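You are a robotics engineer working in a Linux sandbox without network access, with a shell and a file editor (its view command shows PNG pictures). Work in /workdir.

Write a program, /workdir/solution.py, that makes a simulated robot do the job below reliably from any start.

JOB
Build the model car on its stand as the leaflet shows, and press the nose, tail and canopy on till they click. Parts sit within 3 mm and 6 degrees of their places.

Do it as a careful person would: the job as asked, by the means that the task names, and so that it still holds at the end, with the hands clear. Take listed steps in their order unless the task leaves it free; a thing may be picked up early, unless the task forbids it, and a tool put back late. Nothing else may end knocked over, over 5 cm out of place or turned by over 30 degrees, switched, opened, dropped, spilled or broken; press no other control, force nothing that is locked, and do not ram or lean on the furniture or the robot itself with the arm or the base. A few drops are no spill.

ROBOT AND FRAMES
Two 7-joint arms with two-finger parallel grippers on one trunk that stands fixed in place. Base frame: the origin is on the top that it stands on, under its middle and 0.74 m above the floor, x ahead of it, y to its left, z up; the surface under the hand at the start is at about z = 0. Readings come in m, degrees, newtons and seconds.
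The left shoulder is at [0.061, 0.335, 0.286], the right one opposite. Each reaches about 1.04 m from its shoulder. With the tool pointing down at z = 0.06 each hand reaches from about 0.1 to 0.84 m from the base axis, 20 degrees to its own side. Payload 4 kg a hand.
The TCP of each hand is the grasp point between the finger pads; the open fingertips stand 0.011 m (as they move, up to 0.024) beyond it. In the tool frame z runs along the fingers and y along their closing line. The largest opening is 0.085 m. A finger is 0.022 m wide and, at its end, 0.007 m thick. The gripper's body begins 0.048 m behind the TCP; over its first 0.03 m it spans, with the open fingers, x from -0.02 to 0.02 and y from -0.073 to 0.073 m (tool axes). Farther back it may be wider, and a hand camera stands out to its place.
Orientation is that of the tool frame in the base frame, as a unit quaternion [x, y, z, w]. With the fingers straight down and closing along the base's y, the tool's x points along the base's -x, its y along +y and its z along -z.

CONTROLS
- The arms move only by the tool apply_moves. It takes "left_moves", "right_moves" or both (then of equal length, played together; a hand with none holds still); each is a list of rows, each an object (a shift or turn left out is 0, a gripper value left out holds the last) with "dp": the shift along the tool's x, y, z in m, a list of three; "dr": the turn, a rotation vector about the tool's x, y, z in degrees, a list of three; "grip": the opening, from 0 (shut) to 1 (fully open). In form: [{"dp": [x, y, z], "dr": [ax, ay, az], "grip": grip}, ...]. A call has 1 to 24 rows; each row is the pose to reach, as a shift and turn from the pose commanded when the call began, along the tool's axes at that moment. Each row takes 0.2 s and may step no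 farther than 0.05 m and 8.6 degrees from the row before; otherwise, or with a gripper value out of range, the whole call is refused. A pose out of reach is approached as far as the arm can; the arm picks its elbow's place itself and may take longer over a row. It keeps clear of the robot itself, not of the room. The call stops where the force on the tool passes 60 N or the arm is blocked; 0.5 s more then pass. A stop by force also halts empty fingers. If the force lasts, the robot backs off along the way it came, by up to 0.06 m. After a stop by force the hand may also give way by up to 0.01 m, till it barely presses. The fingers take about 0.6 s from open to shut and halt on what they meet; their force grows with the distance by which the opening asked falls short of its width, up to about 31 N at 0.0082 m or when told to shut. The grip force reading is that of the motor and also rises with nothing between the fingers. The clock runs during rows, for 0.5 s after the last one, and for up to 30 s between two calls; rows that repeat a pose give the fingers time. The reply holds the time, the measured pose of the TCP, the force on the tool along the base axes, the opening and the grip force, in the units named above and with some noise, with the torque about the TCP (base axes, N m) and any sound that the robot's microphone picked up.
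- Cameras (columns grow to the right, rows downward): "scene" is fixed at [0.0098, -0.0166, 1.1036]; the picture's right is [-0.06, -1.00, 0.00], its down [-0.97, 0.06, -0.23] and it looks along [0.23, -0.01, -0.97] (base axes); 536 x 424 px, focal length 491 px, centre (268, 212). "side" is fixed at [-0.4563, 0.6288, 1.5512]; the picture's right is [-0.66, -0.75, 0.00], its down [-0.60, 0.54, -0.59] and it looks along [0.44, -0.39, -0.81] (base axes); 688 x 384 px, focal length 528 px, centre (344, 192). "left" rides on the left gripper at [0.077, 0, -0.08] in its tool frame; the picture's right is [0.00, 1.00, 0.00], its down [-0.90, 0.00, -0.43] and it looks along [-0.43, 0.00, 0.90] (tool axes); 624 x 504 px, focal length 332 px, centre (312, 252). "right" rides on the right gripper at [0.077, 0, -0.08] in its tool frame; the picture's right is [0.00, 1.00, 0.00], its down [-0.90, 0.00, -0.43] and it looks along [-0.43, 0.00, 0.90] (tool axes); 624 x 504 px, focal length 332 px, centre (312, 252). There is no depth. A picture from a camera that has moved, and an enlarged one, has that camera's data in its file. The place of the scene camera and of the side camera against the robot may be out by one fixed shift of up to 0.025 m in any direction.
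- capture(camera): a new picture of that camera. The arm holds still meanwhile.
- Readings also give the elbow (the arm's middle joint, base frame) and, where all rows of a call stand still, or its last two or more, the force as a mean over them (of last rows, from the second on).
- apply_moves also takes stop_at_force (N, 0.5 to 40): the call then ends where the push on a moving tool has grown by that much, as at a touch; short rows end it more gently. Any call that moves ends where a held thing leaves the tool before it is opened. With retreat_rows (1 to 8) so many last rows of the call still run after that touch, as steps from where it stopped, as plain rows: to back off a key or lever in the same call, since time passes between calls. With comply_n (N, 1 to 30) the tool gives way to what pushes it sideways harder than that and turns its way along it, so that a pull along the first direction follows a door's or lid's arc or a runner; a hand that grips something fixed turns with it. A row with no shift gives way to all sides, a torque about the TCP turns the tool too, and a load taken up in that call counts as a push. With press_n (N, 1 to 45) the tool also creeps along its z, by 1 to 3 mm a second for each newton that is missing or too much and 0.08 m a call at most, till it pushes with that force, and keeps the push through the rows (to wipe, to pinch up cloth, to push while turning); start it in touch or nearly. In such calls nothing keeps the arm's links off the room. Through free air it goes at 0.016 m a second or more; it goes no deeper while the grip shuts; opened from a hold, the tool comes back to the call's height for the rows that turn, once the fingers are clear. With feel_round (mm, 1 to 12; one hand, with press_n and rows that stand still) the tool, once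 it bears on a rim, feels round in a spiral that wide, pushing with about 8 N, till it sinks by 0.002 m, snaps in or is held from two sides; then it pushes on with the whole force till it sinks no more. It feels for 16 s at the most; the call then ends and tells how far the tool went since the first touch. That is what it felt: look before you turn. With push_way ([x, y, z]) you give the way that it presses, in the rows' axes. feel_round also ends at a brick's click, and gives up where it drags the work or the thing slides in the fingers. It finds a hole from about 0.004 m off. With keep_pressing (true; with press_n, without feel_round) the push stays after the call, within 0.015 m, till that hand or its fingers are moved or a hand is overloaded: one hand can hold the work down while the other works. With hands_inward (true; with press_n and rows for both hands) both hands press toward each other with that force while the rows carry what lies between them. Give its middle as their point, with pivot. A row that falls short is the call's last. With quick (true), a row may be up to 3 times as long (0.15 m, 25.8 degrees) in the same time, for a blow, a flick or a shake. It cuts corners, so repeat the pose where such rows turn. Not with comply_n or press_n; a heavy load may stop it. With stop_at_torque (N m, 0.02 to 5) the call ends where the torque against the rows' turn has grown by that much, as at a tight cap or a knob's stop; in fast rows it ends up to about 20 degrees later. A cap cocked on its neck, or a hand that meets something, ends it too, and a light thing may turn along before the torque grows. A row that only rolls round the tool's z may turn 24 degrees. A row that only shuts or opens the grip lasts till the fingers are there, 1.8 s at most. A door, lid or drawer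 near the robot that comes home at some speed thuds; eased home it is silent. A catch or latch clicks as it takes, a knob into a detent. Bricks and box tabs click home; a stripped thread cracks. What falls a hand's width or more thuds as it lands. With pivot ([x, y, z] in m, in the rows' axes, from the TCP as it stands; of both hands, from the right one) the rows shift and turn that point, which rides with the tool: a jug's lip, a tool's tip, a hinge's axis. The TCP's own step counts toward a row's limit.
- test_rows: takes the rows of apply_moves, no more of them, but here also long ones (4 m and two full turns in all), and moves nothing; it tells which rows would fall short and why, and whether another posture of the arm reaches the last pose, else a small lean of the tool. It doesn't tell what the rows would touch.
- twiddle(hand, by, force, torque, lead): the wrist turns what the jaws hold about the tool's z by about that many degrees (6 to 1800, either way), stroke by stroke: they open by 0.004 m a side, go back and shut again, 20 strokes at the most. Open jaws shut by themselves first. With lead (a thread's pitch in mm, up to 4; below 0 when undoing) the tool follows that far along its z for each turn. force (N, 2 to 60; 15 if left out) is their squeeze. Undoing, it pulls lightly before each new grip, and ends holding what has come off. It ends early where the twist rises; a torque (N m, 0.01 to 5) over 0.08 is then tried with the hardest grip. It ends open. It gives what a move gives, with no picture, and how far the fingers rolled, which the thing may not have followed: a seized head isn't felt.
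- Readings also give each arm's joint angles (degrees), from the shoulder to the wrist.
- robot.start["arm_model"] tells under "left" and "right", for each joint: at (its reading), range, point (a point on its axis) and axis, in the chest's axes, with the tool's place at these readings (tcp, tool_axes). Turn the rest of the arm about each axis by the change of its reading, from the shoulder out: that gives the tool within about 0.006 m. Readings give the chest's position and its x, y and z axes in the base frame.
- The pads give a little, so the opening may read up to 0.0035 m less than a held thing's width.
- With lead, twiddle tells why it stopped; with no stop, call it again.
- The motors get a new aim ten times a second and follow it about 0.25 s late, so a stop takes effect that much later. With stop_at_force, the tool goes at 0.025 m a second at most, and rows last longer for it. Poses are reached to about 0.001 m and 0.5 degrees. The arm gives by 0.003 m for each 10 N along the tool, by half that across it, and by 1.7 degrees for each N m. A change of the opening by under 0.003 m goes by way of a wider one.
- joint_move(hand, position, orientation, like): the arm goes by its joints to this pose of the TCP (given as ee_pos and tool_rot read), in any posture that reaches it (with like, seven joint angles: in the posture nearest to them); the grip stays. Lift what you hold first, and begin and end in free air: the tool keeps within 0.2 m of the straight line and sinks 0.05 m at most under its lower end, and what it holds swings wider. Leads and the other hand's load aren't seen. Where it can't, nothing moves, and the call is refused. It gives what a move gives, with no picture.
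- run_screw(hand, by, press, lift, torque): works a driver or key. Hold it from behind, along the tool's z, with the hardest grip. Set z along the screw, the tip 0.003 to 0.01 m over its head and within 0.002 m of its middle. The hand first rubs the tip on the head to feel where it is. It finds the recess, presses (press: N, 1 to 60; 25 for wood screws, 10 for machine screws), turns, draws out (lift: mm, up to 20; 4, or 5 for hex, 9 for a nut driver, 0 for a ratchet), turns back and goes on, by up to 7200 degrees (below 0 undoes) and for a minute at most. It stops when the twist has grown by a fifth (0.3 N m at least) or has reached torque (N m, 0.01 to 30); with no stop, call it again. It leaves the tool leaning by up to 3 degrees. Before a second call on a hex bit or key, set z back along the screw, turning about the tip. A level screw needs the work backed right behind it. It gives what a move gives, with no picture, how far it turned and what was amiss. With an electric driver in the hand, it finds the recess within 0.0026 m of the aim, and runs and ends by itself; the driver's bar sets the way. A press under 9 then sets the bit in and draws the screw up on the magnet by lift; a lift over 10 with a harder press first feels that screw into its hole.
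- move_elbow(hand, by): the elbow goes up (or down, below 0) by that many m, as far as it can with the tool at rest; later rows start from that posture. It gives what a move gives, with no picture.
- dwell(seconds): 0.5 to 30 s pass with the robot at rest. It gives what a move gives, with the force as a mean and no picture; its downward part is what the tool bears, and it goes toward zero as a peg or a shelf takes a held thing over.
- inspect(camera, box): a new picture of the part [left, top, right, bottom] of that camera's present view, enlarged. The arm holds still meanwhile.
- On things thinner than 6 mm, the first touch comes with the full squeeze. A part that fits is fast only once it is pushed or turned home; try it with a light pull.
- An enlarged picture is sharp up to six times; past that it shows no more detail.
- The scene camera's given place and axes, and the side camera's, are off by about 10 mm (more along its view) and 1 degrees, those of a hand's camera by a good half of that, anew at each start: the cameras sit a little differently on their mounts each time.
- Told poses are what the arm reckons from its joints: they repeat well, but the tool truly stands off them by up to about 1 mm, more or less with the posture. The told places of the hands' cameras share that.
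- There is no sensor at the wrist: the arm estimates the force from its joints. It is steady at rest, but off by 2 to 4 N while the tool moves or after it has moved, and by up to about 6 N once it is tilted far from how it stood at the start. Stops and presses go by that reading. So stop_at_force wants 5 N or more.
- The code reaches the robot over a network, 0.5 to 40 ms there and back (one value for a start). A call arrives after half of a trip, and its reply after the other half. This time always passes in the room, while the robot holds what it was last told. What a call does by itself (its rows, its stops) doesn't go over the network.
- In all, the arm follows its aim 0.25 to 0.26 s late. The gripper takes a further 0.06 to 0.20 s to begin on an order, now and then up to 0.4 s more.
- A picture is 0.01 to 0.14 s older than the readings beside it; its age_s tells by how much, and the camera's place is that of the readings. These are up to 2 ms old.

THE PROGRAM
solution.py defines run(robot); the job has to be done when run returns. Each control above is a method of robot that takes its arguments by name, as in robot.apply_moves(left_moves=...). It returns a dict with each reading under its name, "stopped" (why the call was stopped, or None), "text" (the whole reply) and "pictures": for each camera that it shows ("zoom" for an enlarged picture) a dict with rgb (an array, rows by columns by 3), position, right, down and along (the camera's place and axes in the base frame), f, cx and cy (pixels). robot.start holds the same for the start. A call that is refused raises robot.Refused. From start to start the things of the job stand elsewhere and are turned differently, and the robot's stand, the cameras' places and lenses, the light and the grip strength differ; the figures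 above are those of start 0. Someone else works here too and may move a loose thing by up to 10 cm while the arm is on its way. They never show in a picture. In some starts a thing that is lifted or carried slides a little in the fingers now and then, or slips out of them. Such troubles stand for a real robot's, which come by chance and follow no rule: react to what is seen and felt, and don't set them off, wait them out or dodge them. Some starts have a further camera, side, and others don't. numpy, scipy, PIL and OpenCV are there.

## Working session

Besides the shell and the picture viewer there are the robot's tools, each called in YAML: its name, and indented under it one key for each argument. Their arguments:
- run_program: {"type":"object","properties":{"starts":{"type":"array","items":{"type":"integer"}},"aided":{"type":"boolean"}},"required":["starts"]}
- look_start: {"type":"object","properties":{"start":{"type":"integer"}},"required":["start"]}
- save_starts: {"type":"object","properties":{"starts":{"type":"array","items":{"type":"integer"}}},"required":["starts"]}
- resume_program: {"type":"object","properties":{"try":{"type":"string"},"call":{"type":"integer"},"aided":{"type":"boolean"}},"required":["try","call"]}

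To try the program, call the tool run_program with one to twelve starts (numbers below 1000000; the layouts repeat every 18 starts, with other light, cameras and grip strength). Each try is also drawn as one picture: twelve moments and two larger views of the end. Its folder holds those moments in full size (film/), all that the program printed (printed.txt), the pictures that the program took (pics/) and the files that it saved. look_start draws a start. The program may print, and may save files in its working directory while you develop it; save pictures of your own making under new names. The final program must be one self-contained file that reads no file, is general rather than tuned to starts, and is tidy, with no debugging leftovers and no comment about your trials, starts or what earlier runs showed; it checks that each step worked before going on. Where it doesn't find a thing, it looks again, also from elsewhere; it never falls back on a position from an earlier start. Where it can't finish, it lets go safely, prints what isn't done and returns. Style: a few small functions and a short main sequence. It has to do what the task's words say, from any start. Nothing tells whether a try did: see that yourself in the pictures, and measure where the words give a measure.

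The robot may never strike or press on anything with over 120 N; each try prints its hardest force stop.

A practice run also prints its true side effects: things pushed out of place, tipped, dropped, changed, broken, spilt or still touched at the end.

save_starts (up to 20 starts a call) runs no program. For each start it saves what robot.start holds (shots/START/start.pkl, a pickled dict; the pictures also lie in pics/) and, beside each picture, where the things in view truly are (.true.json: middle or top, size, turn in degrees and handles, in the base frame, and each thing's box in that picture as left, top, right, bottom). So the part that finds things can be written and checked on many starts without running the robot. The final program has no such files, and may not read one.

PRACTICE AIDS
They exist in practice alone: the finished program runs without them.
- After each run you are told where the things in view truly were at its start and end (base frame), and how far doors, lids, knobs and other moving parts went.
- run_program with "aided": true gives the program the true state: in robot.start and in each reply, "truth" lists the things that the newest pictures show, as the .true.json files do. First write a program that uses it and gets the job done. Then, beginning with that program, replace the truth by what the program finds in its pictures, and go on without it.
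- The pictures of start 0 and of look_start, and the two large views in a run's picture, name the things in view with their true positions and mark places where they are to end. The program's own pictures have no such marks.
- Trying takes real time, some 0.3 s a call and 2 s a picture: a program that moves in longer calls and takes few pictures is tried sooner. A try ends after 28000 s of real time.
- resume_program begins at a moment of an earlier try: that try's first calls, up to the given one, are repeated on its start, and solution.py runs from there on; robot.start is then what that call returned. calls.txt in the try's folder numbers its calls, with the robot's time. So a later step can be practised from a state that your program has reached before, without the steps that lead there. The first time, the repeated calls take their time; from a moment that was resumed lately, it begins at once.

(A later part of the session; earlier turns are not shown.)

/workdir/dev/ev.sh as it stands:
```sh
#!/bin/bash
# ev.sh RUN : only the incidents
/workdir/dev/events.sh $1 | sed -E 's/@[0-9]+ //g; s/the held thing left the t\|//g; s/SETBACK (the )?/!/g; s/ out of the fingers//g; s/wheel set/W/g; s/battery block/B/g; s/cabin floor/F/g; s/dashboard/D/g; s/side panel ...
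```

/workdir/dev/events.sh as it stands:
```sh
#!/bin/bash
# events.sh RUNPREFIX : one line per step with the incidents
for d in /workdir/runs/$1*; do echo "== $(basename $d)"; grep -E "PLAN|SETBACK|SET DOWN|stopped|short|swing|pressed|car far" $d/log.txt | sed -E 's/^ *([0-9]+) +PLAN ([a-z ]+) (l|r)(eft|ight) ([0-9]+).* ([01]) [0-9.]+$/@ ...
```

run_program:
  starts: [72,73,74,76,77,80,82,83,85,86,88,89]

```text
start 72: the program ran to its end; ended at 802 s after 447 calls; force stops 0; side effects: none; picture: runs/027_start72/film.png
truly, at the start (base frame, m): wheel set middle [0.213, 0.174, 0.024], turned 70.0 degrees; model seat middle [0.414, -0.031, 0.027], turned -96.0 degrees; side panel middle [0.457, -0.156, 0.03], turned -144.0 degrees; wheel set middle [0.319, 0.339, 0.018], turned 87.0 degrees; model seat middle [0.167, -0.194, 0.009], turned 66.0 degrees; side panel middle [0.148, -0.065, 0.018], turned -115.0 degrees; battery block middle [0.456, 0.071, 0.017], turned 100.0 degrees; cabin floor middle [0.381, 0.094, 0.02], turned -87.0 degrees; dashboard middle [0.143, 0.008, 0.01], turned 99.0 degrees; rear wing middle [0.383, -0.425, 0.021], turned 111.0 degrees; car nose middle [0.208, -0.319, 0.03], turned 84.0 degrees; car tail middle [0.434, -0.526, 0.027], turned 94.0 degrees; canopy middle [0.207, -0.424, 0.027], turned -101.0 degrees; orange t-shirt middle [0.615, -0.452, 0.044], its own corners (two of the hem, then the upper outer ends) [[0.521, -0.46, 0.003], [0.626, -0.433, 0.002], [0.534, -0.581, 0.012], [0.546, -0.392, 0.001]], the middle of its top edge [0.725, -0.484, 0.004], 12% lying open; car leaflet middle [0.624, -0.053, 0.133], turned -92.0 degrees; green t-shirt middle [0.626, 0.279, 0.046], its own corners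 (two of the hem, then the upper outer ends) [[0.725, 0.237, 0.002], [0.693, 0.255, 0.002], [0.723, 0.319, 0.031], [0.722, 0.305, 0.004]], the middle of its top edge [0.568, 0.301, 0.079], 13% lying open
truly, at the end (base frame, m): wheel set middle [0.305, -0.167, 0.046], turned 90.0 degrees; model seat middle [0.317, -0.082, 0.073], turned -90.0 degrees; side panel middle [0.343, -0.095, 0.058], turned 90.0 degrees; wheel set middle [0.305, -0.023, 0.046], turned 90.0 degrees; model seat middle [0.294, -0.082, 0.073], turned -89.0 degrees; side panel middle [0.267, -0.095, 0.058], turned -90.0 degrees; battery block middle [0.305, -0.095, 0.045], turned 90.0 degrees; cabin floor middle [0.305, -0.095, 0.058], turned -90.0 degrees; dashboard middle [0.306, -0.125, 0.068], turned -89.0 degrees; rear wing middle [0.383, -0.425, 0.021], turned 111.0 degrees; car nose middle [0.305, -0.174, 0.058], turned -90.0 degrees; car tail middle [0.305, -0.016, 0.061], turned -90.0 degrees; canopy middle [0.207, -0.424, 0.027], turned -101.0 degrees; green t-shirt middle [0.626, 0.279, 0.046], its own corners (two of the hem, then the upper outer ends) [[0.725, 0.237, 0.002], [0.693, 0.255, 0.002], [0.723, 0.319, 0.031], [0.722, 0.305, 0.004]], the middle of its top edge [0.568, 0.301, 0.079], 13% lying open; orange t-shirt middle [0.615, -0.452, 0.044], its own corners (two of the hem, then the upper outer ends) [[0.521, -0.46, 0.003], [0.626, -0.433, 0.002], [0.534, -0.581, 0.012], [0.546, -0.392, 0.001]], the middle of its top edge [0.725, -0.484, 0.004], 12% lying open
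Stopped: the left arm refused: it found no way there; nothing moved. Not mounted: canopy, rear wing.

start 73: the program ran to its end; ended at 814 s after 427 calls; force stops 0; side effects: none; picture: runs/027_start73/film.png
truly, at the start (base frame, m): wheel set middle [0.425, 0.311, 0.029], turned -90.0 degrees; model seat middle [0.414, 0.232, 0.027], turned -123.0 degrees; side panel middle [0.362, -0.195, 0.03], turned 0.0 degrees; wheel set middle [0.288, 0.47, 0.018], turned 62.0 degrees; model seat middle [0.377, 0.387, 0.015], turned 167.0 degrees; side panel middle [0.436, -0.025, 0.03], turned 163.0 degrees; battery block middle [0.451, 0.373, 0.012], turned 57.0 degrees; cabin floor middle [0.431, 0.122, 0.02], turned -170.0 degrees; dashboard middle [0.327, 0.202, 0.022], turned 14.0 degrees; rear wing middle [0.41, -0.348, 0.021], turned -170.0 degrees; car nose middle [0.176, -0.135, 0.026], turned 19.0 degrees; car tail middle [0.182, -0.281, 0.029], turned 178.0 degrees; canopy middle [0.214, -0.419, 0.025], turned 84.0 degrees; car leaflet middle [0.634, -0.008, 0.133], turned -90.0 degrees; chassis stand middle [0.305, -0.045, 0.04], turned -90.0 degrees; coupe board middle [0.345, -0.045, 0.008], turned -90.0 degrees
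truly, at the end (base frame, m): wheel set middle [0.305, -0.117, 0.046], turned -90.0 degrees; model seat middle [0.294, -0.031, 0.073], turned -90.0 degrees; side panel middle [0.267, -0.045, 0.058], turned -90.0 degrees; wheel set middle [0.305, 0.027, 0.046], turned 90.0 degrees; model seat middle [0.316, -0.031, 0.073], turned -90.0 degrees; side panel middle [0.344, -0.046, 0.058], turned 90.0 degrees; battery block middle [0.305, -0.046, 0.045], turned -90.0 degrees; cabin floor middle [0.305, -0.045, 0.058], turned -90.0 degrees; dashboard middle [0.305, -0.074, 0.068], turned -90.0 degrees; rear wing middle [0.305, 0.048, 0.084], turned 90.0 degrees; car nose middle [0.305, -0.124, 0.058], turned -90.0 degrees; car tail middle [0.305, 0.034, 0.061], turned -90.0 degrees; canopy middle [0.305, -0.045, 0.083], turned -90.0 degrees; green t-shirt middle [0.627, 0.329, 0.046], its own corners (two of the hem, then the upper outer ends) [[0.725, 0.286, 0.002], [0.693, 0.305, 0.002], [0.724, 0.369, 0.031], [0.723, 0.355, 0.004]], the middle of its top edge [0.568, 0.35, 0.079], 13% lying open; orange t-shirt middle [0.615, -0.402, 0.044], its own corners (two of the hem, then the upper outer ends) [[0.521, -0.41, 0.003], [0.625, -0.383, 0.002], [0.534, -0.531, 0.012], [0.546, -0.343, 0.001]], the middle of its top edge [0.725, -0.434, 0.004], 12% lying open
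The car is built.

start 74: the program ran to its end; ended at 973 s after 477 calls; force stops 0; side effects: none; picture: runs/027_start74/film.png
truly, at the start (base frame, m): wheel set middle [0.428, 0.521, 0.024], turned -165.0 degrees; model seat middle [0.478, 0.384, 0.027], turned 168.0 degrees; side panel middle [0.472, 0.156, 0.03], turned 76.0 degrees; wheel set middle [0.301, 0.402, 0.03], turned 6.0 degrees; model seat middle [0.166, 0.288, 0.014], turned 13.0 degrees; side panel middle [0.167, 0.001, 0.018], turned 106.0 degrees; battery block middle [0.327, 0.549, 0.005], turned 128.0 degrees; cabin floor middle [0.153, 0.404, 0.008], turned 103.0 degrees; dashboard middle [0.164, 0.183, 0.01], turned -93.0 degrees; rear wing middle [0.332, -0.21, 0.021], turned -160.0 degrees; car nose middle [0.227, -0.123, 0.03], turned 178.0 degrees; car tail middle [0.454, -0.151, 0.033], turned 39.0 degrees; canopy middle [0.208, -0.236, 0.027], turned 162.0 degrees; car leaflet middle [0.627, 0.113, 0.133], turned -89.0 degrees; chassis stand middle [0.305, 0.105, 0.04], turned -90.0 degrees; coupe board middle [0.345, 0.105, 0.008], turned -90.0 degrees
truly, at the end (base frame, m): wheel set middle [0.305, 0.034, 0.046], turned -90.0 degrees; model seat middle [0.316, 0.119, 0.073], turned -90.0 degrees; side panel middle [0.343, 0.106, 0.058], turned 90.0 degrees; wheel set middle [0.305, 0.178, 0.046], turned -90.0 degrees; model seat middle [0.293, 0.119, 0.073], turned -90.0 degrees; side panel middle [0.267, 0.106, 0.058], turned -90.0 degrees; battery block middle [0.305, 0.106, 0.045], turned 89.0 degrees; cabin floor middle [0.305, 0.106, 0.058], turned -90.0 degrees; dashboard middle [0.305, 0.076, 0.068], turned -90.0 degrees; rear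 wing middle [0.305, 0.2, 0.084], turned 90.0 degrees; car nose middle [0.305, 0.027, 0.058], turned -90.0 degrees; car tail middle [0.305, 0.185, 0.061], turned -90.0 degrees; canopy middle [0.305, 0.106, 0.083], turned -90.0 degrees; green t-shirt middle [0.627, 0.479, 0.046], its own corners (two of the hem, then the upper outer ends) [[0.725, 0.436, 0.002], [0.693, 0.455, 0.002], [0.724, 0.519, 0.031], [0.723, 0.505, 0.004]], the middle of its top edge [0.568, 0.5, 0.079], 13% lying open; orange t-shirt middle [0.615, -0.252, 0.044], its own corners (two of the hem, then the upper outer ends) [[0.521, -0.26, 0.003], [0.625, -0.233, 0.002], [0.534, -0.381, 0.012], [0.546, -0.193, 0.001]], the middle of its top edge [0.725, -0.284, 0.004], 12% lying open
The car is built.

start 76: the program ran to its end; ended at 724 s after 401 calls; force stops 0; side effects: none; picture: runs/027_start76/film.png
truly, at the start (base frame, m): wheel set middle [0.419, 0.253, 0.018], turned -38.0 degrees; model seat middle [0.4, 0.006, 0.027], turned 109.0 degrees; side panel middle [0.322, -0.01, 0.03], turned -19.0 degrees; wheel set middle [0.205, -0.098, 0.03], turned -177.0 degrees; model seat middle [0.32, 0.119, 0.027], turned 146.0 degrees; side panel middle [0.162, -0.406, 0.024], turned 45.0 degrees; battery block middle [0.116, -0.098, 0.005], turned -49.0 degrees; cabin floor middle [0.26, 0.215, 0.018], turned 109.0 degrees; dashboard middle [0.341, 0.2, 0.022], turned 171.0 degrees; rear wing middle [0.444, -0.252, 0.021], turned 103.0 degrees; car nose middle [0.443, -0.578, 0.03], turned -174.0 degrees; car tail middle [0.389, -0.454, 0.033], turned -90.0 degrees; canopy middle [0.28, -0.403, 0.027], turned -120.0 degrees; orange t-shirt middle [0.615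, -0.552, 0.044], its own corners (two of the hem, then the upper outer ends) [[0.521, -0.56, 0.003], [0.626, -0.533, 0.002], [0.534, -0.681, 0.012], [0.546, -0.492, 0.001]], the middle of its top edge [0.725, -0.584, 0.004], 12% lying open; car leaflet middle [0.629, -0.202, 0.133], turned -91.0 degrees; coupe board middle [0.345, -0.195, 0.008], turned -90.0 degrees
truly, at the end (base frame, m): wheel set middle [0.306, -0.123, 0.046], turned -90.0 degrees; model seat middle [0.317, -0.181, 0.073], turned -90.0 degrees; side panel middle [0.343, -0.195, 0.058], turned 90.0 degrees; wheel set middle [0.305, -0.267, 0.046], turned 90.0 degrees; model seat middle [0.294, -0.181, 0.073], turned -90.0 degrees; side panel middle [0.267, -0.195, 0.058], turned -90.0 degrees; battery block middle [0.305, -0.195, 0.045], turned -90.0 degrees; cabin floor middle [0.306, -0.195, 0.058], turned -90.0 degrees; dashboard middle [0.305, -0.224, 0.068], turned -90.0 degrees; rear wing middle [0.305, -0.101, 0.084], turned -90.0 degrees; car nose middle [0.305, -0.274, 0.058], turned -90.0 degrees; car tail middle [0.305, -0.116, 0.061], turned -90.0 degrees; canopy middle [0.305, -0.195, 0.083], turned -90.0 degrees; green t-shirt middle [0.626, 0.179, 0.046], its own corners (two of the hem, then the upper outer ends) [[0.725, 0.137, 0.002], [0.693, 0.155, 0.002], [0.723, 0.219, 0.031], [0.722, 0.205, 0.004]], the middle of its top edge [0.568, 0.201, 0.079], 13% lying open; orange t-shirt middle [0.615, -0.552, 0.044], its own corners (two of the hem, then the upper outer ends) [[0.521, -0.56, 0.003], [0.626, -0.533, 0.002], [0.534, -0.681, 0.012], [0.546, -0.492, 0.001]], the middle of its top edge [0.725, -0.584, 0.004], 12% lying open
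The car is built.

start 77: the program ran to its end; ended at 746 s after 412 calls; force stops 0; side effects: none; picture: runs/027_start77/film.png
truly, at the start (base frame, m): wheel set middle [0.463, 0.328, 0.024], turned -154.0 degrees; model seat middle [0.202, 0.119, 0.027], turned 15.0 degrees; side panel middle [0.285, 0.101, 0.03], turned 66.0 degrees; wheel set middle [0.397, 0.208, 0.03], turned 89.0 degrees; model seat middle [0.372, 0.339, 0.009], turned -7.0 degrees; side panel middle [0.428, -0.158, 0.03], turned -129.0 degrees; battery block middle [0.463, 0.124, 0.017], turned 38.0 degrees; cabin floor middle [0.204, 0.196, 0.02], turned -7.0 degrees; dashboard middle [0.163, 0.008, 0.01], turned -160.0 degrees; rear wing middle [0.417, -0.285, 0.021], turned 75.0 degrees; car nose middle [0.389, -0.394, 0.03], turned -159.0 degrees; car tail middle [0.314, -0.515, 0.029], turned -176.0 degrees; canopy middle [0.151, -0.124, 0.015], turned 106.0 degrees; car leaflet middle [0.62, -0.095, 0.133], turned -90.0 degrees; coupe board middle [0.345, -0.095, 0.008], turned -90.0 degrees; chassis stand middle [0.305, -0.095, 0.04], turned -90.0 degrees
truly, at the end (base frame, m): wheel set middle [0.305, -0.023, 0.046], turned 90.0 degrees; model seat middle [0.316, -0.083, 0.073], turned -89.0 degrees; side panel middle [0.343, -0.096, 0.058], turned 90.0 degrees; wheel set middle [0.305, -0.167, 0.046], turned -90.0 degrees; model seat middle [0.293, -0.083, 0.073], turned -90.0 degrees; side panel middle [0.267, -0.096, 0.058], turned -90.0 degrees; battery block middle [0.305, -0.095, 0.045], turned -90.0 degrees; cabin floor middle [0.305, -0.096, 0.058], turned -90.0 degrees; dashboard middle [0.305, -0.126, 0.068], turned -90.0 degrees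; rear wing middle [0.305, -0.002, 0.084], turned -90.0 degrees; car nose middle [0.305, -0.175, 0.058], turned -90.0 degrees; car tail middle [0.305, -0.017, 0.061], turned -90.0 degrees; canopy middle [0.305, -0.096, 0.083], turned -90.0 degrees; green t-shirt middle [0.627, 0.279, 0.046], its own corners (two of the hem, then the upper outer ends) [[0.725, 0.236, 0.002], [0.693, 0.255, 0.002], [0.724, 0.319, 0.031], [0.723, 0.305, 0.004]], the middle of its top edge [0.568, 0.3, 0.079], 13% lying open; orange t-shirt middle [0.615, -0.452, 0.044], its own corners (two of the hem, then the upper outer ends) [[0.521, -0.46, 0.003], [0.625, -0.433, 0.002], [0.534, -0.581, 0.012], [0.546, -0.393, 0.001]], the middle of its top edge [0.725, -0.484, 0.004], 12% lying open
The car is built.

start 80: the program ran to its end; ended at 1610 s after 702 calls; force stops 0; side effects: none; picture: runs/027_start80/film.png
truly, at the start (base frame, m): wheel set middle [0.408, 0.342, 0.03], turned 77.0 degrees; model seat middle [0.35, -0.105, 0.027], turned -108.0 degrees; side panel middle [0.384, 0.076, 0.03], turned -31.0 degrees; wheel set middle [0.091, 0.2, 0.018], turned 125.0 degrees; model seat middle [0.416, -0.061, 0.027], turned 145.0 degrees; side panel middle [0.105, 0.024, 0.018], turned -80.0 degrees; battery block middle [0.383, 0.202, 0.017], turned 66.0 degrees; cabin floor middle [0.261, 0.239, 0.02], turned -23.0 degrees; dashboard middle [0.276, 0.366, 0.018], turned -173.0 degrees; rear wing middle [0.387, -0.342, 0.021], turned -175.0 degrees; car nose middle [0.279, -0.23, 0.03], turned -1.0 degrees; car tail middle [0.37, -0.255, 0.033], turned -90.0 degrees; canopy middle [0.286, -0.449, 0.026], turned 153.0 degrees; orange t-shirt middle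 [0.565, -0.402, 0.044], its own corners (two of the hem, then the upper outer ends) [[0.471, -0.41, 0.003], [0.576, -0.383, 0.002], [0.484, -0.531, 0.012], [0.496, -0.342, 0.001]], the middle of its top edge [0.675, -0.434, 0.004], 12% lying open; car leaflet middle [0.563, -0.037, 0.133], turned -89.0 degrees; green t-shirt middle [0.576, 0.329, 0.046], its own corners (two of the hem, then the upper outer ends) [[0.675, 0.287, 0.002], [0.643, 0.305, 0.002], [0.673, 0.369, 0.031], [0.672, 0.355, 0.004]], the middle of its top edge [0.518, 0.351, 0.079], 13% lying open
truly, at the end (base frame, m): wheel set middle [0.256, -0.117, 0.046], turned -90.0 degrees; model seat middle [0.35, -0.105, 0.027], turned -108.0 degrees; side panel middle [0.384, 0.076, 0.03], turned -31.0 degrees; wheel set middle [0.033, 0.254, 0.017], turned 131.0 degrees; model seat middle [0.416, -0.061, 0.027], turned 145.0 degrees; side panel middle [0.105, 0.024, 0.018], turned -80.0 degrees; battery block middle [0.383, 0.202, 0.017], turned 66.0 degrees; cabin floor middle [0.261, 0.239, 0.02], turned -23.0 degrees; dashboard middle [0.276, 0.366, 0.018], turned -173.0 degrees; rear wing middle [0.387, -0.342, 0.021], turned -175.0 degrees; car nose middle [0.279, -0.23, 0.03], turned -1.0 degrees; car tail middle [0.37, -0.255, 0.033], turned -90.0 degrees; canopy middle [0.286, -0.449, 0.026], turned 153.0 degrees; green t-shirt middle [0.576, 0.329, 0.046], its own corners (two of the hem, then the upper outer ends) [[0.675, 0.287, 0.002], [0.643, 0.305, 0.002], [0.673, 0.369, 0.031], [0.672, 0.355, 0.004]], the middle of its top edge [0.518, 0.351, 0.079], 13% lying open; orange t-shirt middle [0.565, -0.402, 0.044], its own corners (two of the hem, then the upper outer ends) [[0.471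, -0.41, 0.003], [0.576, -0.383, 0.002], [0.484, -0.531, 0.012], [0.496, -0.342, 0.001]], the middle of its top edge [0.675, -0.434, 0.004], 12% lying open
Stopped: the wheel set does not sit in its place. Not mounted: wheel set, battery block, cabin floor, seat, seat, dashboard, side panel, side panel, nose, tail, canopy, rear wing.

start 82: the program ran to its end; ended at 879 s after 456 calls; force stops 0; side effects: none; picture: runs/027_start82/film.png
truly, at the start (base frame, m): wheel set middle [0.388, 0.454, 0.018], turned 103.0 degrees; model seat middle [0.466, 0.432, 0.009], turned -172.0 degrees; side panel middle [0.169, 0.054, 0.025], turned 159.0 degrees; wheel set middle [0.212, 0.4, 0.024], turned 92.0 degrees; model seat middle [0.164, -0.051, 0.014], turned 27.0 degrees; side panel middle [0.488, -0.094, 0.03], turned -79.0 degrees; battery block middle [0.085, 0.122, 0.005], turned -172.0 degrees; cabin floor middle [0.269, 0.243, 0.02], turned 20.0 degrees; dashboard middle [0.415, 0.242, 0.022], turned -43.0 degrees; rear wing middle [0.384, -0.384, 0.016], turned 6.0 degrees; car nose middle [0.207, -0.201, 0.03], turned 144.0 degrees; car tail middle [0.422, -0.148, 0.033], turned -173.0 degrees; canopy middle [0.208, -0.394, 0.024], turned 30.0 degrees; car leaflet middle [0.619, 0.017, 0.133], turned -90.0 degrees; coupe board middle [0.345, 0.005, 0.008], turned -90.0 degrees; chassis stand middle [0.305, 0.005, 0.04], turned -90.0 degrees
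truly, at the end (base frame, m): wheel set middle [0.305, -0.067, 0.046], turned 90.0 degrees; model seat middle [0.316, 0.019, 0.073], turned -90.0 degrees; side panel middle [0.267, 0.006, 0.058], turned -90.0 degrees; wheel set middle [0.305, 0.077, 0.046], turned 90.0 degrees; model seat middle [0.294, 0.019, 0.073], turned -90.0 degrees; side panel middle [0.343, 0.006, 0.058], turned 90.0 degrees; battery block middle [0.305, 0.005, 0.045], turned -90.0 degrees; cabin floor middle [0.305, 0.006, 0.058], turned -90.0 degrees; dashboard middle [0.305, -0.024, 0.068], turned -90.0 degrees; rear wing middle [0.305, 0.099, 0.084], turned -90.0 degrees; car nose middle [0.305, -0.073, 0.058], turned -90.0 degrees; car tail middle [0.305, 0.085, 0.061], turned -90.0 degrees; canopy middle [0.305, 0.006, 0.083], turned -90.0 degrees; green t-shirt middle [0.626, 0.379, 0.046], its own corners (two of the hem, then the upper outer ends) [[0.725, 0.337, 0.002], [0.693, 0.355, 0.002], [0.723, 0.419, 0.031], [0.722, 0.405, 0.004]], the middle of its top edge [0.568, 0.401, 0.079], 13% lying open; orange t-shirt middle [0.615, -0.352, 0.044], its own corners (two of the hem, then the upper outer ends) [[0.521, -0.36, 0.003], [0.626, -0.333, 0.002], [0.534, -0.481, 0.012], [0.546, -0.292, 0.001]], the middle of its top edge [0.725, -0.384, 0.004], 12% lying open
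The car is built.

start 83: the program ran to its end; ended at 857 s after 440 calls; force stops 0; side effects: none; picture: runs/027_start83/film.png
truly, at the start (base frame, m): wheel set middle [0.452, 0.183, 0.03], turned 68.0 degrees; model seat middle [0.214, 0.433, 0.009], turned -172.0 degrees; side panel middle [0.219, 0.175, 0.03], turned -176.0 degrees; wheel set middle [0.44, 0.258, 0.03], turned 95.0 degrees; model seat middle [0.21, -0.025, 0.027], turned 148.0 degrees; side panel middle [0.432, -0.103, 0.03], turned -30.0 degrees; battery block middle [0.339, 0.317, 0.017], turned 117.0 degrees; cabin floor middle [0.38, 0.456, 0.008], turned 96.0 degrees; dashboard middle [0.201, 0.357, 0.022], turned -34.0 degrees; rear wing middle [0.464, -0.33, 0.021], turned -113.0 degrees; car nose middle [0.16, -0.177, 0.025], turned -49.0 degrees; car tail middle [0.344, -0.328, 0.033], turned 75.0 degrees; canopy middle [0.187, -0.345, 0.025], turned -80.0 degrees; car leaflet middle [0.62, 0.005, 0.133], turned -90.0 degrees; chassis stand middle [0.305, 0.005, 0.04], turned -90.0 degrees; coupe board middle [0.345, 0.005, 0.008], turned -90.0 degrees
truly, at the end (base frame, m): wheel set middle [0.305, -0.066, 0.046], turned 90.0 degrees; model seat middle [0.294, 0.02, 0.073], turned -90.0 degrees; side panel middle [0.267, 0.006, 0.058], turned -90.0 degrees; wheel set middle [0.305, 0.078, 0.046], turned 90.0 degrees; model seat middle [0.316, 0.019, 0.073], turned -90.0 degrees; side panel middle [0.343, 0.006, 0.058], turned 90.0 degrees; battery block middle [0.305, 0.006, 0.045], turned 90.0 degrees; cabin floor middle [0.305, 0.006, 0.058], turned -90.0 degrees; dashboard middle [0.305, -0.023, 0.068], turned -89.0 degrees; rear wing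 middle [0.306, 0.1, 0.084], turned -90.0 degrees; car nose middle [0.305, -0.073, 0.058], turned -90.0 degrees; car tail middle [0.305, 0.085, 0.061], turned -90.0 degrees; canopy middle [0.305, 0.006, 0.083], turned -90.0 degrees; green t-shirt middle [0.626, 0.379, 0.046], its own corners (two of the hem, then the upper outer ends) [[0.725, 0.337, 0.002], [0.693, 0.355, 0.002], [0.723, 0.419, 0.031], [0.722, 0.405, 0.004]], the middle of its top edge [0.568, 0.401, 0.079], 13% lying open; orange t-shirt middle [0.615, -0.352, 0.044], its own corners (two of the hem, then the upper outer ends) [[0.521, -0.36, 0.003], [0.626, -0.333, 0.002], [0.534, -0.481, 0.012], [0.546, -0.292, 0.001]], the middle of its top edge [0.725, -0.384, 0.004], 12% lying open
The car is built.

start 85: the program ran to its end; ended at 881 s after 450 calls; force stops 0; side effects: none; picture: runs/027_start85/film.png
truly, at the start (base frame, m): wheel set middle [0.456, 0.204, 0.03], turned 93.0 degrees; model seat middle [0.156, 0.282, 0.015], turned -78.0 degrees; side panel middle [0.456, 0.125, 0.03], turned -21.0 degrees; wheel set middle [0.139, 0.11, 0.018], turned 45.0 degrees; model seat middle [0.472, -0.063, 0.027], turned -66.0 degrees; side panel middle [0.207, -0.398, 0.03], turned -86.0 degrees; battery block middle [0.205, -0.005, 0.017], turned 77.0 degrees; cabin floor middle [0.245, 0.154, 0.02], turned -107.0 degrees; dashboard middle [0.42, 0.32, 0.017], turned -168.0 degrees; rear wing middle [0.426, -0.542, 0.009], turned -93.0 degrees; car nose middle [0.146, -0.19, 0.018], turned 64.0 degrees; car tail middle [0.331, -0.298, 0.033], turned -161.0 degrees; canopy middle [0.446, -0.31, 0.027], turned -66.0 degrees; orange t-shirt middle [0.615, -0.452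, 0.044], its own corners (two of the hem, then the upper outer ends) [[0.521, -0.46, 0.003], [0.625, -0.433, 0.002], [0.534, -0.581, 0.012], [0.546, -0.393, 0.001]], the middle of its top edge [0.725, -0.484, 0.004], 12% lying open; car leaflet middle [0.624, -0.074, 0.133], turned -91.0 degrees; chassis stand middle [0.305, -0.095, 0.04], turned -90.0 degrees
truly, at the end (base frame, m): wheel set middle [0.306, -0.168, 0.046], turned -90.0 degrees; model seat middle [0.294, -0.082, 0.073], turned -90.0 degrees; side panel middle [0.343, -0.096, 0.058], turned 90.0 degrees; wheel set middle [0.305, -0.023, 0.046], turned 90.0 degrees; model seat middle [0.316, -0.082, 0.073], turned -90.0 degrees; side panel middle [0.267, -0.096, 0.058], turned -90.0 degrees; battery block middle [0.305, -0.096, 0.045], turned 90.0 degrees; cabin floor middle [0.305, -0.096, 0.058], turned -90.0 degrees; dashboard middle [0.304, -0.126, 0.068], turned -90.0 degrees; rear wing middle [0.305, -0.002, 0.084], turned -90.0 degrees; car nose middle [0.305, -0.174, 0.058], turned -90.0 degrees; car tail middle [0.305, -0.016, 0.061], turned -90.0 degrees; canopy middle [0.305, -0.095, 0.083], turned -90.0 degrees; green t-shirt middle [0.627, 0.279, 0.046], its own corners (two of the hem, then the upper outer ends) [[0.725, 0.236, 0.002], [0.693, 0.255, 0.002], [0.724, 0.319, 0.031], [0.723, 0.305, 0.004]], the middle of its top edge [0.568, 0.3, 0.079], 13% lying open; orange t-shirt middle [0.615, -0.452, 0.044], its own corners (two of the hem, then the upper outer ends) [[0.521, -0.46, 0.003], [0.625, -0.433, 0.002], [0.534, -0.581, 0.012], [0.546, -0.393, 0.001]], the middle of its top edge [0.725, -0.484, 0.004], 12% lying open
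The car is built.

start 86: the program ran to its end; ended at 703 s after 383 calls; force stops 0; side effects: none; picture: runs/027_start86/film.png
truly, at the start (base frame, m): wheel set middle [0.39, 0.375, 0.024], turned -6.0 degrees; model seat middle [0.465, 0.208, 0.027], turned 16.0 degrees; side panel middle [0.458, 0.051, 0.03], turned 8.0 degrees; wheel set middle [0.151, 0.325, 0.018], turned 155.0 degrees; model seat middle [0.285, 0.295, 0.027], turned 62.0 degrees; side panel middle [0.436, -0.027, 0.03], turned -12.0 degrees; battery block middle [0.456, 0.403, 0.017], turned -9.0 degrees; cabin floor middle [0.289, 0.416, 0.017], turned 55.0 degrees; dashboard middle [0.237, 0.187, 0.022], turned -177.0 degrees; rear wing middle [0.401, -0.347, 0.021], turned -166.0 degrees; car nose middle [0.145, -0.021, 0.018], turned 49.0 degrees; car tail middle [0.437, -0.107, 0.033], turned -98.0 degrees; canopy middle [0.293, -0.297, 0.027], turned -19.0 degrees; car leaflet middle [0.627, -0.001, 0.133], turned -90.0 degrees; green t-shirt middle [0.626, 0.379, 0.046], its own corners (two of the hem, then the upper outer ends) [[0.725, 0.337, 0.002], [0.693, 0.355, 0.002], [0.723, 0.419, 0.031], [0.722, 0.405, 0.004]], the middle of its top edge [0.568, 0.401, 0.079], 13% lying open; chassis stand middle [0.305, 0.005, 0.04], turned -90.0 degrees
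truly, at the end (base frame, m): wheel set middle [0.305, -0.067, 0.046], turned -90.0 degrees; model seat middle [0.316, 0.019, 0.073], turned -90.0 degrees; side panel middle [0.343, 0.005, 0.058], turned 90.0 degrees; wheel set middle [0.305, 0.077, 0.046], turned 90.0 degrees; model seat middle [0.293, 0.019, 0.073], turned -90.0 degrees; side panel middle [0.267, 0.005, 0.058], turned -90.0 degrees; battery block middle [0.305, 0.006, 0.045], turned -90.0 degrees; cabin floor middle [0.305, 0.005, 0.058], turned -90.0 degrees; dashboard middle [0.304, -0.024, 0.068], turned -89.0 degrees; rear wing middle [0.305, 0.099, 0.084], turned -90.0 degrees; car nose middle [0.305, -0.074, 0.058], turned -90.0 degrees; car tail middle [0.305, 0.084, 0.061], turned -90.0 degrees; canopy middle [0.305, 0.005, 0.083], turned -90.0 degrees; green t-shirt middle [0.626, 0.379, 0.046], its own corners (two of the hem, then the upper outer ends) [[0.725, 0.337, 0.002], [0.693, 0.355, 0.002], [0.723, 0.419, 0.031], [0.722, 0.405, 0.004]], the middle of its top edge [0.568, 0.401, 0.079], 13% lying open; orange t-shirt middle [0.615, -0.352, 0.044], its own corners (two of the hem, then the upper outer ends) [[0.521, -0.36, 0.003], [0.626, -0.333, 0.002], [0.534, -0.481, 0.012], [0.546, -0.292, 0.001]], the middle of its top edge [0.725, -0.384, 0.004], 12% lying open
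The car is built.

start 88: the program ran to its end; ended at 760 s after 394 calls; force stops 0; side effects: none; picture: runs/027_start88/film.png
truly, at the start (base frame, m): wheel set middle [0.453, 0.293, 0.029], turned 36.0 degrees; model seat middle [0.419, -0.068, 0.027], turned 81.0 degrees; side panel middle [0.476, 0.077, 0.03], turned -82.0 degrees; wheel set middle [0.333, 0.278, 0.03], turned 16.0 degrees; model seat middle [0.169, 0.334, 0.015], turned 28.0 degrees; side panel middle [0.404, -0.177, 0.03], turned 168.0 degrees; battery block middle [0.482, 0.195, 0.017], turned 117.0 degrees; cabin floor middle [0.31, 0.396, 0.02], turned 119.0 degrees; dashboard middle [0.155, 0.237, 0.01], turned 73.0 degrees; rear wing middle [0.464, -0.407, 0.016], turned 131.0 degrees; car nose middle [0.24, -0.188, 0.03], turned 32.0 degrees; car tail middle [0.462, -0.308, 0.033], turned -79.0 degrees; canopy middle [0.223, -0.315, 0.027], turned -13.0 degrees; car leaflet middle [0.628, 0.015, 0.133], turned -89.0 degrees; chassis stand middle [0.305, 0.005, 0.04], turned -90.0 degrees; coupe board middle [0.345, 0.005, 0.008], turned -90.0 degrees
truly, at the end (base frame, m): wheel set middle [0.305, -0.068, 0.046], turned -90.0 degrees; model seat middle [0.317, 0.017, 0.073], turned -90.0 degrees; side panel middle [0.343, 0.004, 0.058], turned 90.0 degrees; wheel set middle [0.305, 0.076, 0.046], turned 90.0 degrees; model seat middle [0.294, 0.017, 0.073], turned -91.0 degrees; side panel middle [0.267, 0.004, 0.058], turned -90.0 degrees; battery block middle [0.305, 0.004, 0.045], turned -90.0 degrees; cabin floor middle [0.305, 0.004, 0.058], turned -90.0 degrees; dashboard middle [0.305, -0.026, 0.068], turned -90.0 degrees; rear wing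 middle [0.305, 0.098, 0.084], turned -90.0 degrees; car nose middle [0.305, -0.075, 0.058], turned -90.0 degrees; car tail middle [0.305, 0.083, 0.061], turned -90.0 degrees; canopy middle [0.305, 0.004, 0.083], turned -90.0 degrees; orange t-shirt middle [0.615, -0.352, 0.044], its own corners (two of the hem, then the upper outer ends) [[0.521, -0.36, 0.003], [0.625, -0.333, 0.002], [0.534, -0.481, 0.012], [0.546, -0.293, 0.001]], the middle of its top edge [0.725, -0.384, 0.004], 12% lying open; green t-shirt middle [0.627, 0.379, 0.046], its own corners (two of the hem, then the upper outer ends) [[0.725, 0.336, 0.002], [0.693, 0.355, 0.002], [0.724, 0.419, 0.031], [0.723, 0.405, 0.004]], the middle of its top edge [0.568, 0.4, 0.079], 13% lying open
The car is built.

start 89: the program ran to its end; ended at 903 s after 453 calls; force stops 0; side effects: none; picture: runs/027_start89/film.png
truly, at the start (base frame, m): wheel set middle [0.45, 0.255, 0.03], turned -90.0 degrees; model seat middle [0.457, -0.095, 0.027], turned 55.0 degrees; side panel middle [0.152, 0.081, 0.008], turned 80.0 degrees; wheel set middle [0.354, 0.297, 0.024], turned 7.0 degrees; model seat middle [0.17, 0.169, 0.009], turned 67.0 degrees; side panel middle [0.29, -0.247, 0.03], turned 179.0 degrees; battery block middle [0.414, -0.03, 0.017], turned -99.0 degrees; cabin floor middle [0.252, 0.3, 0.02], turned -17.0 degrees; dashboard middle [0.146, -0.062, 0.01], turned 88.0 degrees; rear wing middle [0.434, -0.523, 0.009], turned 38.0 degrees; car nose middle [0.168, -0.374, 0.025], turned 72.0 degrees; car tail middle [0.372, -0.395, 0.033], turned 75.0 degrees; canopy middle [0.206, -0.475, 0.026], turned 14.0 degrees; car leaflet middle [0.628, -0.073, 0.133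], turned -91.0 degrees; chassis stand middle [0.305, -0.095, 0.04], turned -90.0 degrees; coupe board middle [0.345, -0.095, 0.008], turned -90.0 degrees
truly, at the end (base frame, m): wheel set middle [0.304, -0.167, 0.046], turned -90.0 degrees; model seat middle [0.316, -0.08, 0.073], turned -90.0 degrees; side panel middle [0.267, -0.094, 0.058], turned -90.0 degrees; wheel set middle [0.305, -0.022, 0.046], turned -90.0 degrees; model seat middle [0.293, -0.08, 0.073], turned -90.0 degrees; side panel middle [0.343, -0.094, 0.058], turned 90.0 degrees; battery block middle [0.305, -0.094, 0.045], turned -90.0 degrees; cabin floor middle [0.305, -0.094, 0.058], turned -90.0 degrees; dashboard middle [0.305, -0.123, 0.068], turned -89.0 degrees; rear wing middle [0.305, 0.0, 0.084], turned -90.0 degrees; car nose middle [0.305, -0.173, 0.058], turned -90.0 degrees; car tail middle [0.305, -0.015, 0.061], turned -90.0 degrees; canopy middle [0.305, -0.094, 0.083], turned -90.0 degrees; green t-shirt middle [0.626, 0.279, 0.046], its own corners (two of the hem, then the upper outer ends) [[0.725, 0.237, 0.002], [0.693, 0.255, 0.002], [0.723, 0.319, 0.031], [0.722, 0.305, 0.004]], the middle of its top edge [0.568, 0.301, 0.079], 13% lying open; orange t-shirt middle [0.615, -0.452, 0.044], its own corners (two of the hem, then the upper outer ends) [[0.521, -0.46, 0.003], [0.626, -0.433, 0.002], [0.534, -0.581, 0.012], [0.546, -0.392, 0.001]], the middle of its top edge [0.725, -0.484, 0.004], 12% lying open
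The car is built.
```

```bash
cd /workdir; W=600 dev/ev.sh 027; grep -n "" runs/027_start72/log.txt | tail -130 | head -60 | sed -E 's/ +/ /g' | cut -c1-200
```

```text
== 027_start72
W r2 W l2 B l2 F l2 S r0 !S was not caught S r0 S l3 down touch S r0 D r0 P r1 p P l4 h1 p N l3 p T r0 p C l8 stopped left out of reach [ 1.8 -0.3 0.5] [ 0.228 -0.389 0.152] short left [0. 0. 0.] [ 60.7 64.6 -48.6 41.9 40.4 70.7 9. ] [ 1.8 -0.3 swing stopped left out of reach [ 2.1 -0.3 0.5] [ 0.228 -0.389 0.153] short left [0. 0. 0.] [ 60.6 64.5 -48.7 41.9 40.4 70.7 9.1] [ 2.1 -0.3 !left arm refused: it found no way there; nothing moved stopped left out of reach [ 1.4 -1.3 0. ] [ 0.228 -0.387 0.154] short left [0. 0. 0.] [ 60.4 64.2 -48.7 42.3 40.3 70.6 8.9] [ 1.4 -1.3 C l8 stopped left out o
== 027_start73
swing W l1 W l1 B l2 F l2 S l0 S l0 D l0 P l1 P r1 N l3 p T l2 p C r13 touch p !C does not sit in its place p !C does not sit in its place C l12 p G r1 p 
== 027_start74
swing swing W l1 W l2 B l2 !B slipped B l2 touch !F cannot be gripped where it lies swing F l9 down F l2 S l7 !S was not caught S l7 S l4 h1 D r5 P l1 swing p P r1 N l3 swing !N slipped N r5 p T r0 !T slipped T l0 swing p C l1 touch p G r1 swing 
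== 027_start76
W r2 W l1 B l2 F r2 S r0 S r0 D r0 P r1 P r2 down P r3 N r6 p T r0 p C r8 touch p G r1 touch p 
== 027_start77
W l1 W l1 B l2 F r2 S r2 S l3 down S l0 D r0 touch P r1 p P r1 p N r6 p T r0 p C l6 p G r1 
== 027_start80
W l1 W l3 !W slipped short left [0. 0. 0.] [ 68.6 28.7 5.5 134.4 -8.9 47.3 -90.1] [ 1.4 -0. W r3 !W slipped !no W is to be seen !W does not sit in its place !no W is to be seen !W does not sit in its place !no W is to be seen !W does not sit in its place !no W is to be seen !W does not sit in its place !no W is to be seen !W does not sit in its place !no W is to be seen !W does not sit in its place !no W is to be seen !W does not sit in its place 
== 027_start82
swing W l1 W l7 B r4 F r2 !F slipped F l2 !F slipped F r2 S l3 down S l0 S r4 h1 D l0 P r1 P r3 N l5 p T r0 !T slipped T r0 p C r5 down swing C r1 p G r1 swing p 
== 027_start83
W l1 W l1 B l2 !B was not caught B r2 F l2 S l2 S l3 down S l0 touch D l3 P r1 p P r1 N l6 p T r0 p touch !C cannot be gripped where it lies touch !C cannot be gripped where it lies C l26 p G r1 
== 027_start85
swing W l1 W r1 B l2 F r2 S r0 !S was not caught S l2 S l1 down S r0 D l1 P l1 p P l3 p N l3 p T r0 p C r1 p G r2 h1 down G r1 p 
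== 027_start86
swing W l4 W l4 B l5 F l2 S l2 S r0 D r0 P r1 p P l1 N l3 p T r0 p C r6 p G r1 p 
== 027_start88
W l1 W l1 B l5 F l2 S r0 S r0 D r2 P r1 P r1 p N r3 p T r0 p C l1 !C is no longer there C r6 p G r2 p 
== 027_start89
swing W l1 W l5 B l2 F l4 S l2 S r3 down S r0 D l0 !D lies otherwise D r0 P r1 P r2 h1 !P was not caught P r2 h1 down P r1 N l5 p T r0 p C r12 p G r1 touch p 
302: 1264 short left [0. 0. 0.] [ 60.5 64.2 -48.7 42.3 40.3 70.6 8.9] [ 1.3 -1.2 0. ]
303: 1264 swing [75.411 58.736 0. 40.784 -6.994 66.995 27.544] [ 60.5 64.2 -48.7 42.3 40.3 70.6 8.9]
304: 1264 stopped left out of reach [ 1.4 -1.1 0.2] [ 0.228 -0.387 0.154]
305: 1264 short left [0. 0. 0.] [ 60.5 64.2 -48.7 42.3 40.3 70.6 8.9] [ 1.4 -1.1 0.2]
306: 1265 refused it found no way there; nothing moved
307: 1265 SETBACK the left arm refused: it found no way there; nothing moved
308: 1265 stopped left out of reach [ 1.4 -1.2 0.2] [ 0.228 -0.387 0.154]
309: 1265 short left [0. 0. 0.] [ 60.5 64.2 -48.7 42.3 40.3 70.6 8.9] [ 1.4 -1.2 0.2]
310: 1266 PLAN canopy left 8.258 0.059 [ 0.26 0. -0.966] 0 769.3
311: 1266 elbow left [0.252 0.006 0.473] [ 0.163 -0.009 0.512]
312: 1267 stopped left out of reach [ 1.2 -1.4 0.3] [ 0.228 -0.387 0.154]
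313: 1267 short left [0. 0. 0.] [ 60.5 64.2 -48.7 42.3 40.3 70.6 8.9] [ 1.2 -1.4 0.3]
314: 1267 swing [ 75.414 58.746 0. 40.761 -6.993 67.009 -152.46 ] [ 60.5 64.2 -48.7 42.3 40.3 70.6 8.9]
315: 1268 stopped left out of reach [ 1.1 -1.1 0.3] [ 0.228 -0.387 0.154]
316: 1268 short left [0. 0. 0.] [ 60.5 64.2 -48.7 42.3 40.3 70.6 8.9] [ 1.1 -1.1 0.3]
317: 1268 refused it found no way there; nothing moved
318: 1268 SETBACK the left arm refused: it found no way there; nothing moved
319: 1268 stopped left out of reach [ 1. -1.2 0.4] [ 0.228 -0.387 0.154]
320: 1268 short left [0. 0. 0.] [ 60.5 64.2 -48.7 42.3 40.3 70.6 8.9] [ 1. -1.2 0.4]
321: 1269 PLAN canopy left 8.258 0.059 [ 0.26 0. -0.966] 0 771.9
322: 1269 elbow left [0.252 0.006 0.473] [ 0.163 -0.009 0.512]
323: 1270 stopped left out of reach [ 1. -1.1 0.5] [ 0.228 -0.387 0.154]
324: 1270 short left [0. 0. 0.] [ 60.5 64.2 -48.7 42.3 40.3 70.6 8.9] [ 1. -1.1 0.5]
325: 1270 swing [75.411 58.736 0. 40.784 -6.994 66.995 27.544] [ 60.5 64.2 -48.7 42.3 40.3 70.6 8.9]
326: 1270 stopped left out of reach [ 0.8 -1. 0.4] [ 0.228 -0.387 0.154]
327: 1270 short left [0. 0. 0.] [ 60.5 64.2 -48.7 42.3 40.3 70.6 8.9] [ 0.8 -1. 0.4]
328: 1270 refused it found no way there; nothing moved
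329: 1270 SETBACK the left arm refused: it found no way there; nothing moved
330: 1271 stopped left out of reach [ 0.9 -1.1 0.3] [ 0.228 -0.387 0.154]
331: 1271 short left [0. 0. 0.] [ 60.5 64.2 -48.7 42.3 40.3 70.6 8.9] [ 0.9 -1.1 0.3]
332: 1272 PLAN canopy left 8.258 0.059 [ 0.26 0. -0.966] 0 774.4
333: 1272 elbow left [0.252 0.006 0.473] [ 0.163 -0.009 0.512]
334: 1273 stopped left out of reach [ 1. -1.1 0.2] [ 0.228 -0.387 0.154]
335: 1273 short left [0. 0. 0.] [ 60.5 64.2 -48.7 42.3 40.3 70.6 8.9] [ 1. -1.1 0.2]
336: 1273 swing [ 75.414 58.746 0. 40.761 -6.993 67.009 -152.46 ] [ 60.5 64.2 -48.7 42.3 40.3 70.6 8.9]
337: 1273 stopped left out of reach [ 1.1 -1. 0.4] [ 0.228 -0.387 0.154]
338: 1273 short left [0. 0. 0.] [ 60.5 64.2 -48.7 42.3 40.3 70.6 8.9] [ 1.1 -1. 0.4]
339: 1273 refused it found no way there; nothing moved
340: 1273 SETBACK the left arm refused: it found no way there; nothing moved
341: 1274 stopped left out of reach [ 1. -1. 0.4] [ 0.228 -0.387 0.154]
342: 1274 short left [0. 0. 0.] [ 60.5 64.2 -48.7 42.3 40.3 70.6 8.9] [ 1. -1. 0.4]
343: 1275 PLAN canopy left 8.258 0.059 [ 0.26 0. -0.966] 0 776.9
344: 1275 elbow left [0.252 0.006 0.473] [ 0.163 -0.009 0.512]
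345: 1275 stopped left out of reach [ 1. -1.1 0.4] [ 0.228 -0.387 0.154]
346: 1275 short left [0. 0. 0.] [ 60.5 64.2 -48.7 42.3 40.3 70.6 8.9] [ 1. -1.1 0.4]
347: 1275 swing [75.411 58.736 0. 40.784 -6.994 66.995 27.544] [ 60.5 64.2 -48.7 42.3 40.3 70.6 8.9]
348: 1276 stopped left out of reach [ 1. -1.1 0.5] [ 0.228 -0.387 0.154]
349: 1276 short left [0. 0. 0.] [ 60.5 64.2 -48.7 42.3 40.3 70.6 8.9] [ 1. -1.1 0.5]
350: 1276 refused it found no way there; nothing moved
351: 1276 SETBACK the left arm refused: it found no way there; nothing moved
352: 1276 stopped left out of reach [ 1.1 -1. 0.5] [ 0.228 -0.387 0.154]
353: 1276 short left [0. 0. 0.] [ 60.5 64.2 -48.7 42.3 40.3 70.6 8.9] [ 1.1 -1. 0.5]
354: 1277 PLAN canopy left 8.258 0.059 [ 0.26 0. -0.966] 0 779.4
355: 1277 elbow left [0.252 0.006 0.473] [ 0.163 -0.009 0.512]
356: 1279 stopped left out of reach [ 1.2 -1.3 0.5] [ 0.228 -0.387 0.154]
357: 1279 short left [0. 0. 0.] [ 60.5 64.2 -48.7 42.3 40.3 70.6 8.9] [ 1.2 -1.3 0.5]
358: 1279 swing [ 75.414 58.746 0. 40.761 -6.993 67.009 -152.46 ] [ 60.5 64.2 -48.7 42.3 40.3 70.6 8.9]
359: 1279 stopped left out of reach [ 1.1 -1.2 0.5] [ 0.228 -0.387 0.154]
360: 1279 short left [0. 0. 0.] [ 60.5 64.2 -48.7 42.3 40.3 70.6 8.9] [ 1.1 -1.2 0.5]
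361: 1279 refused it found no way there; nothing moved
```

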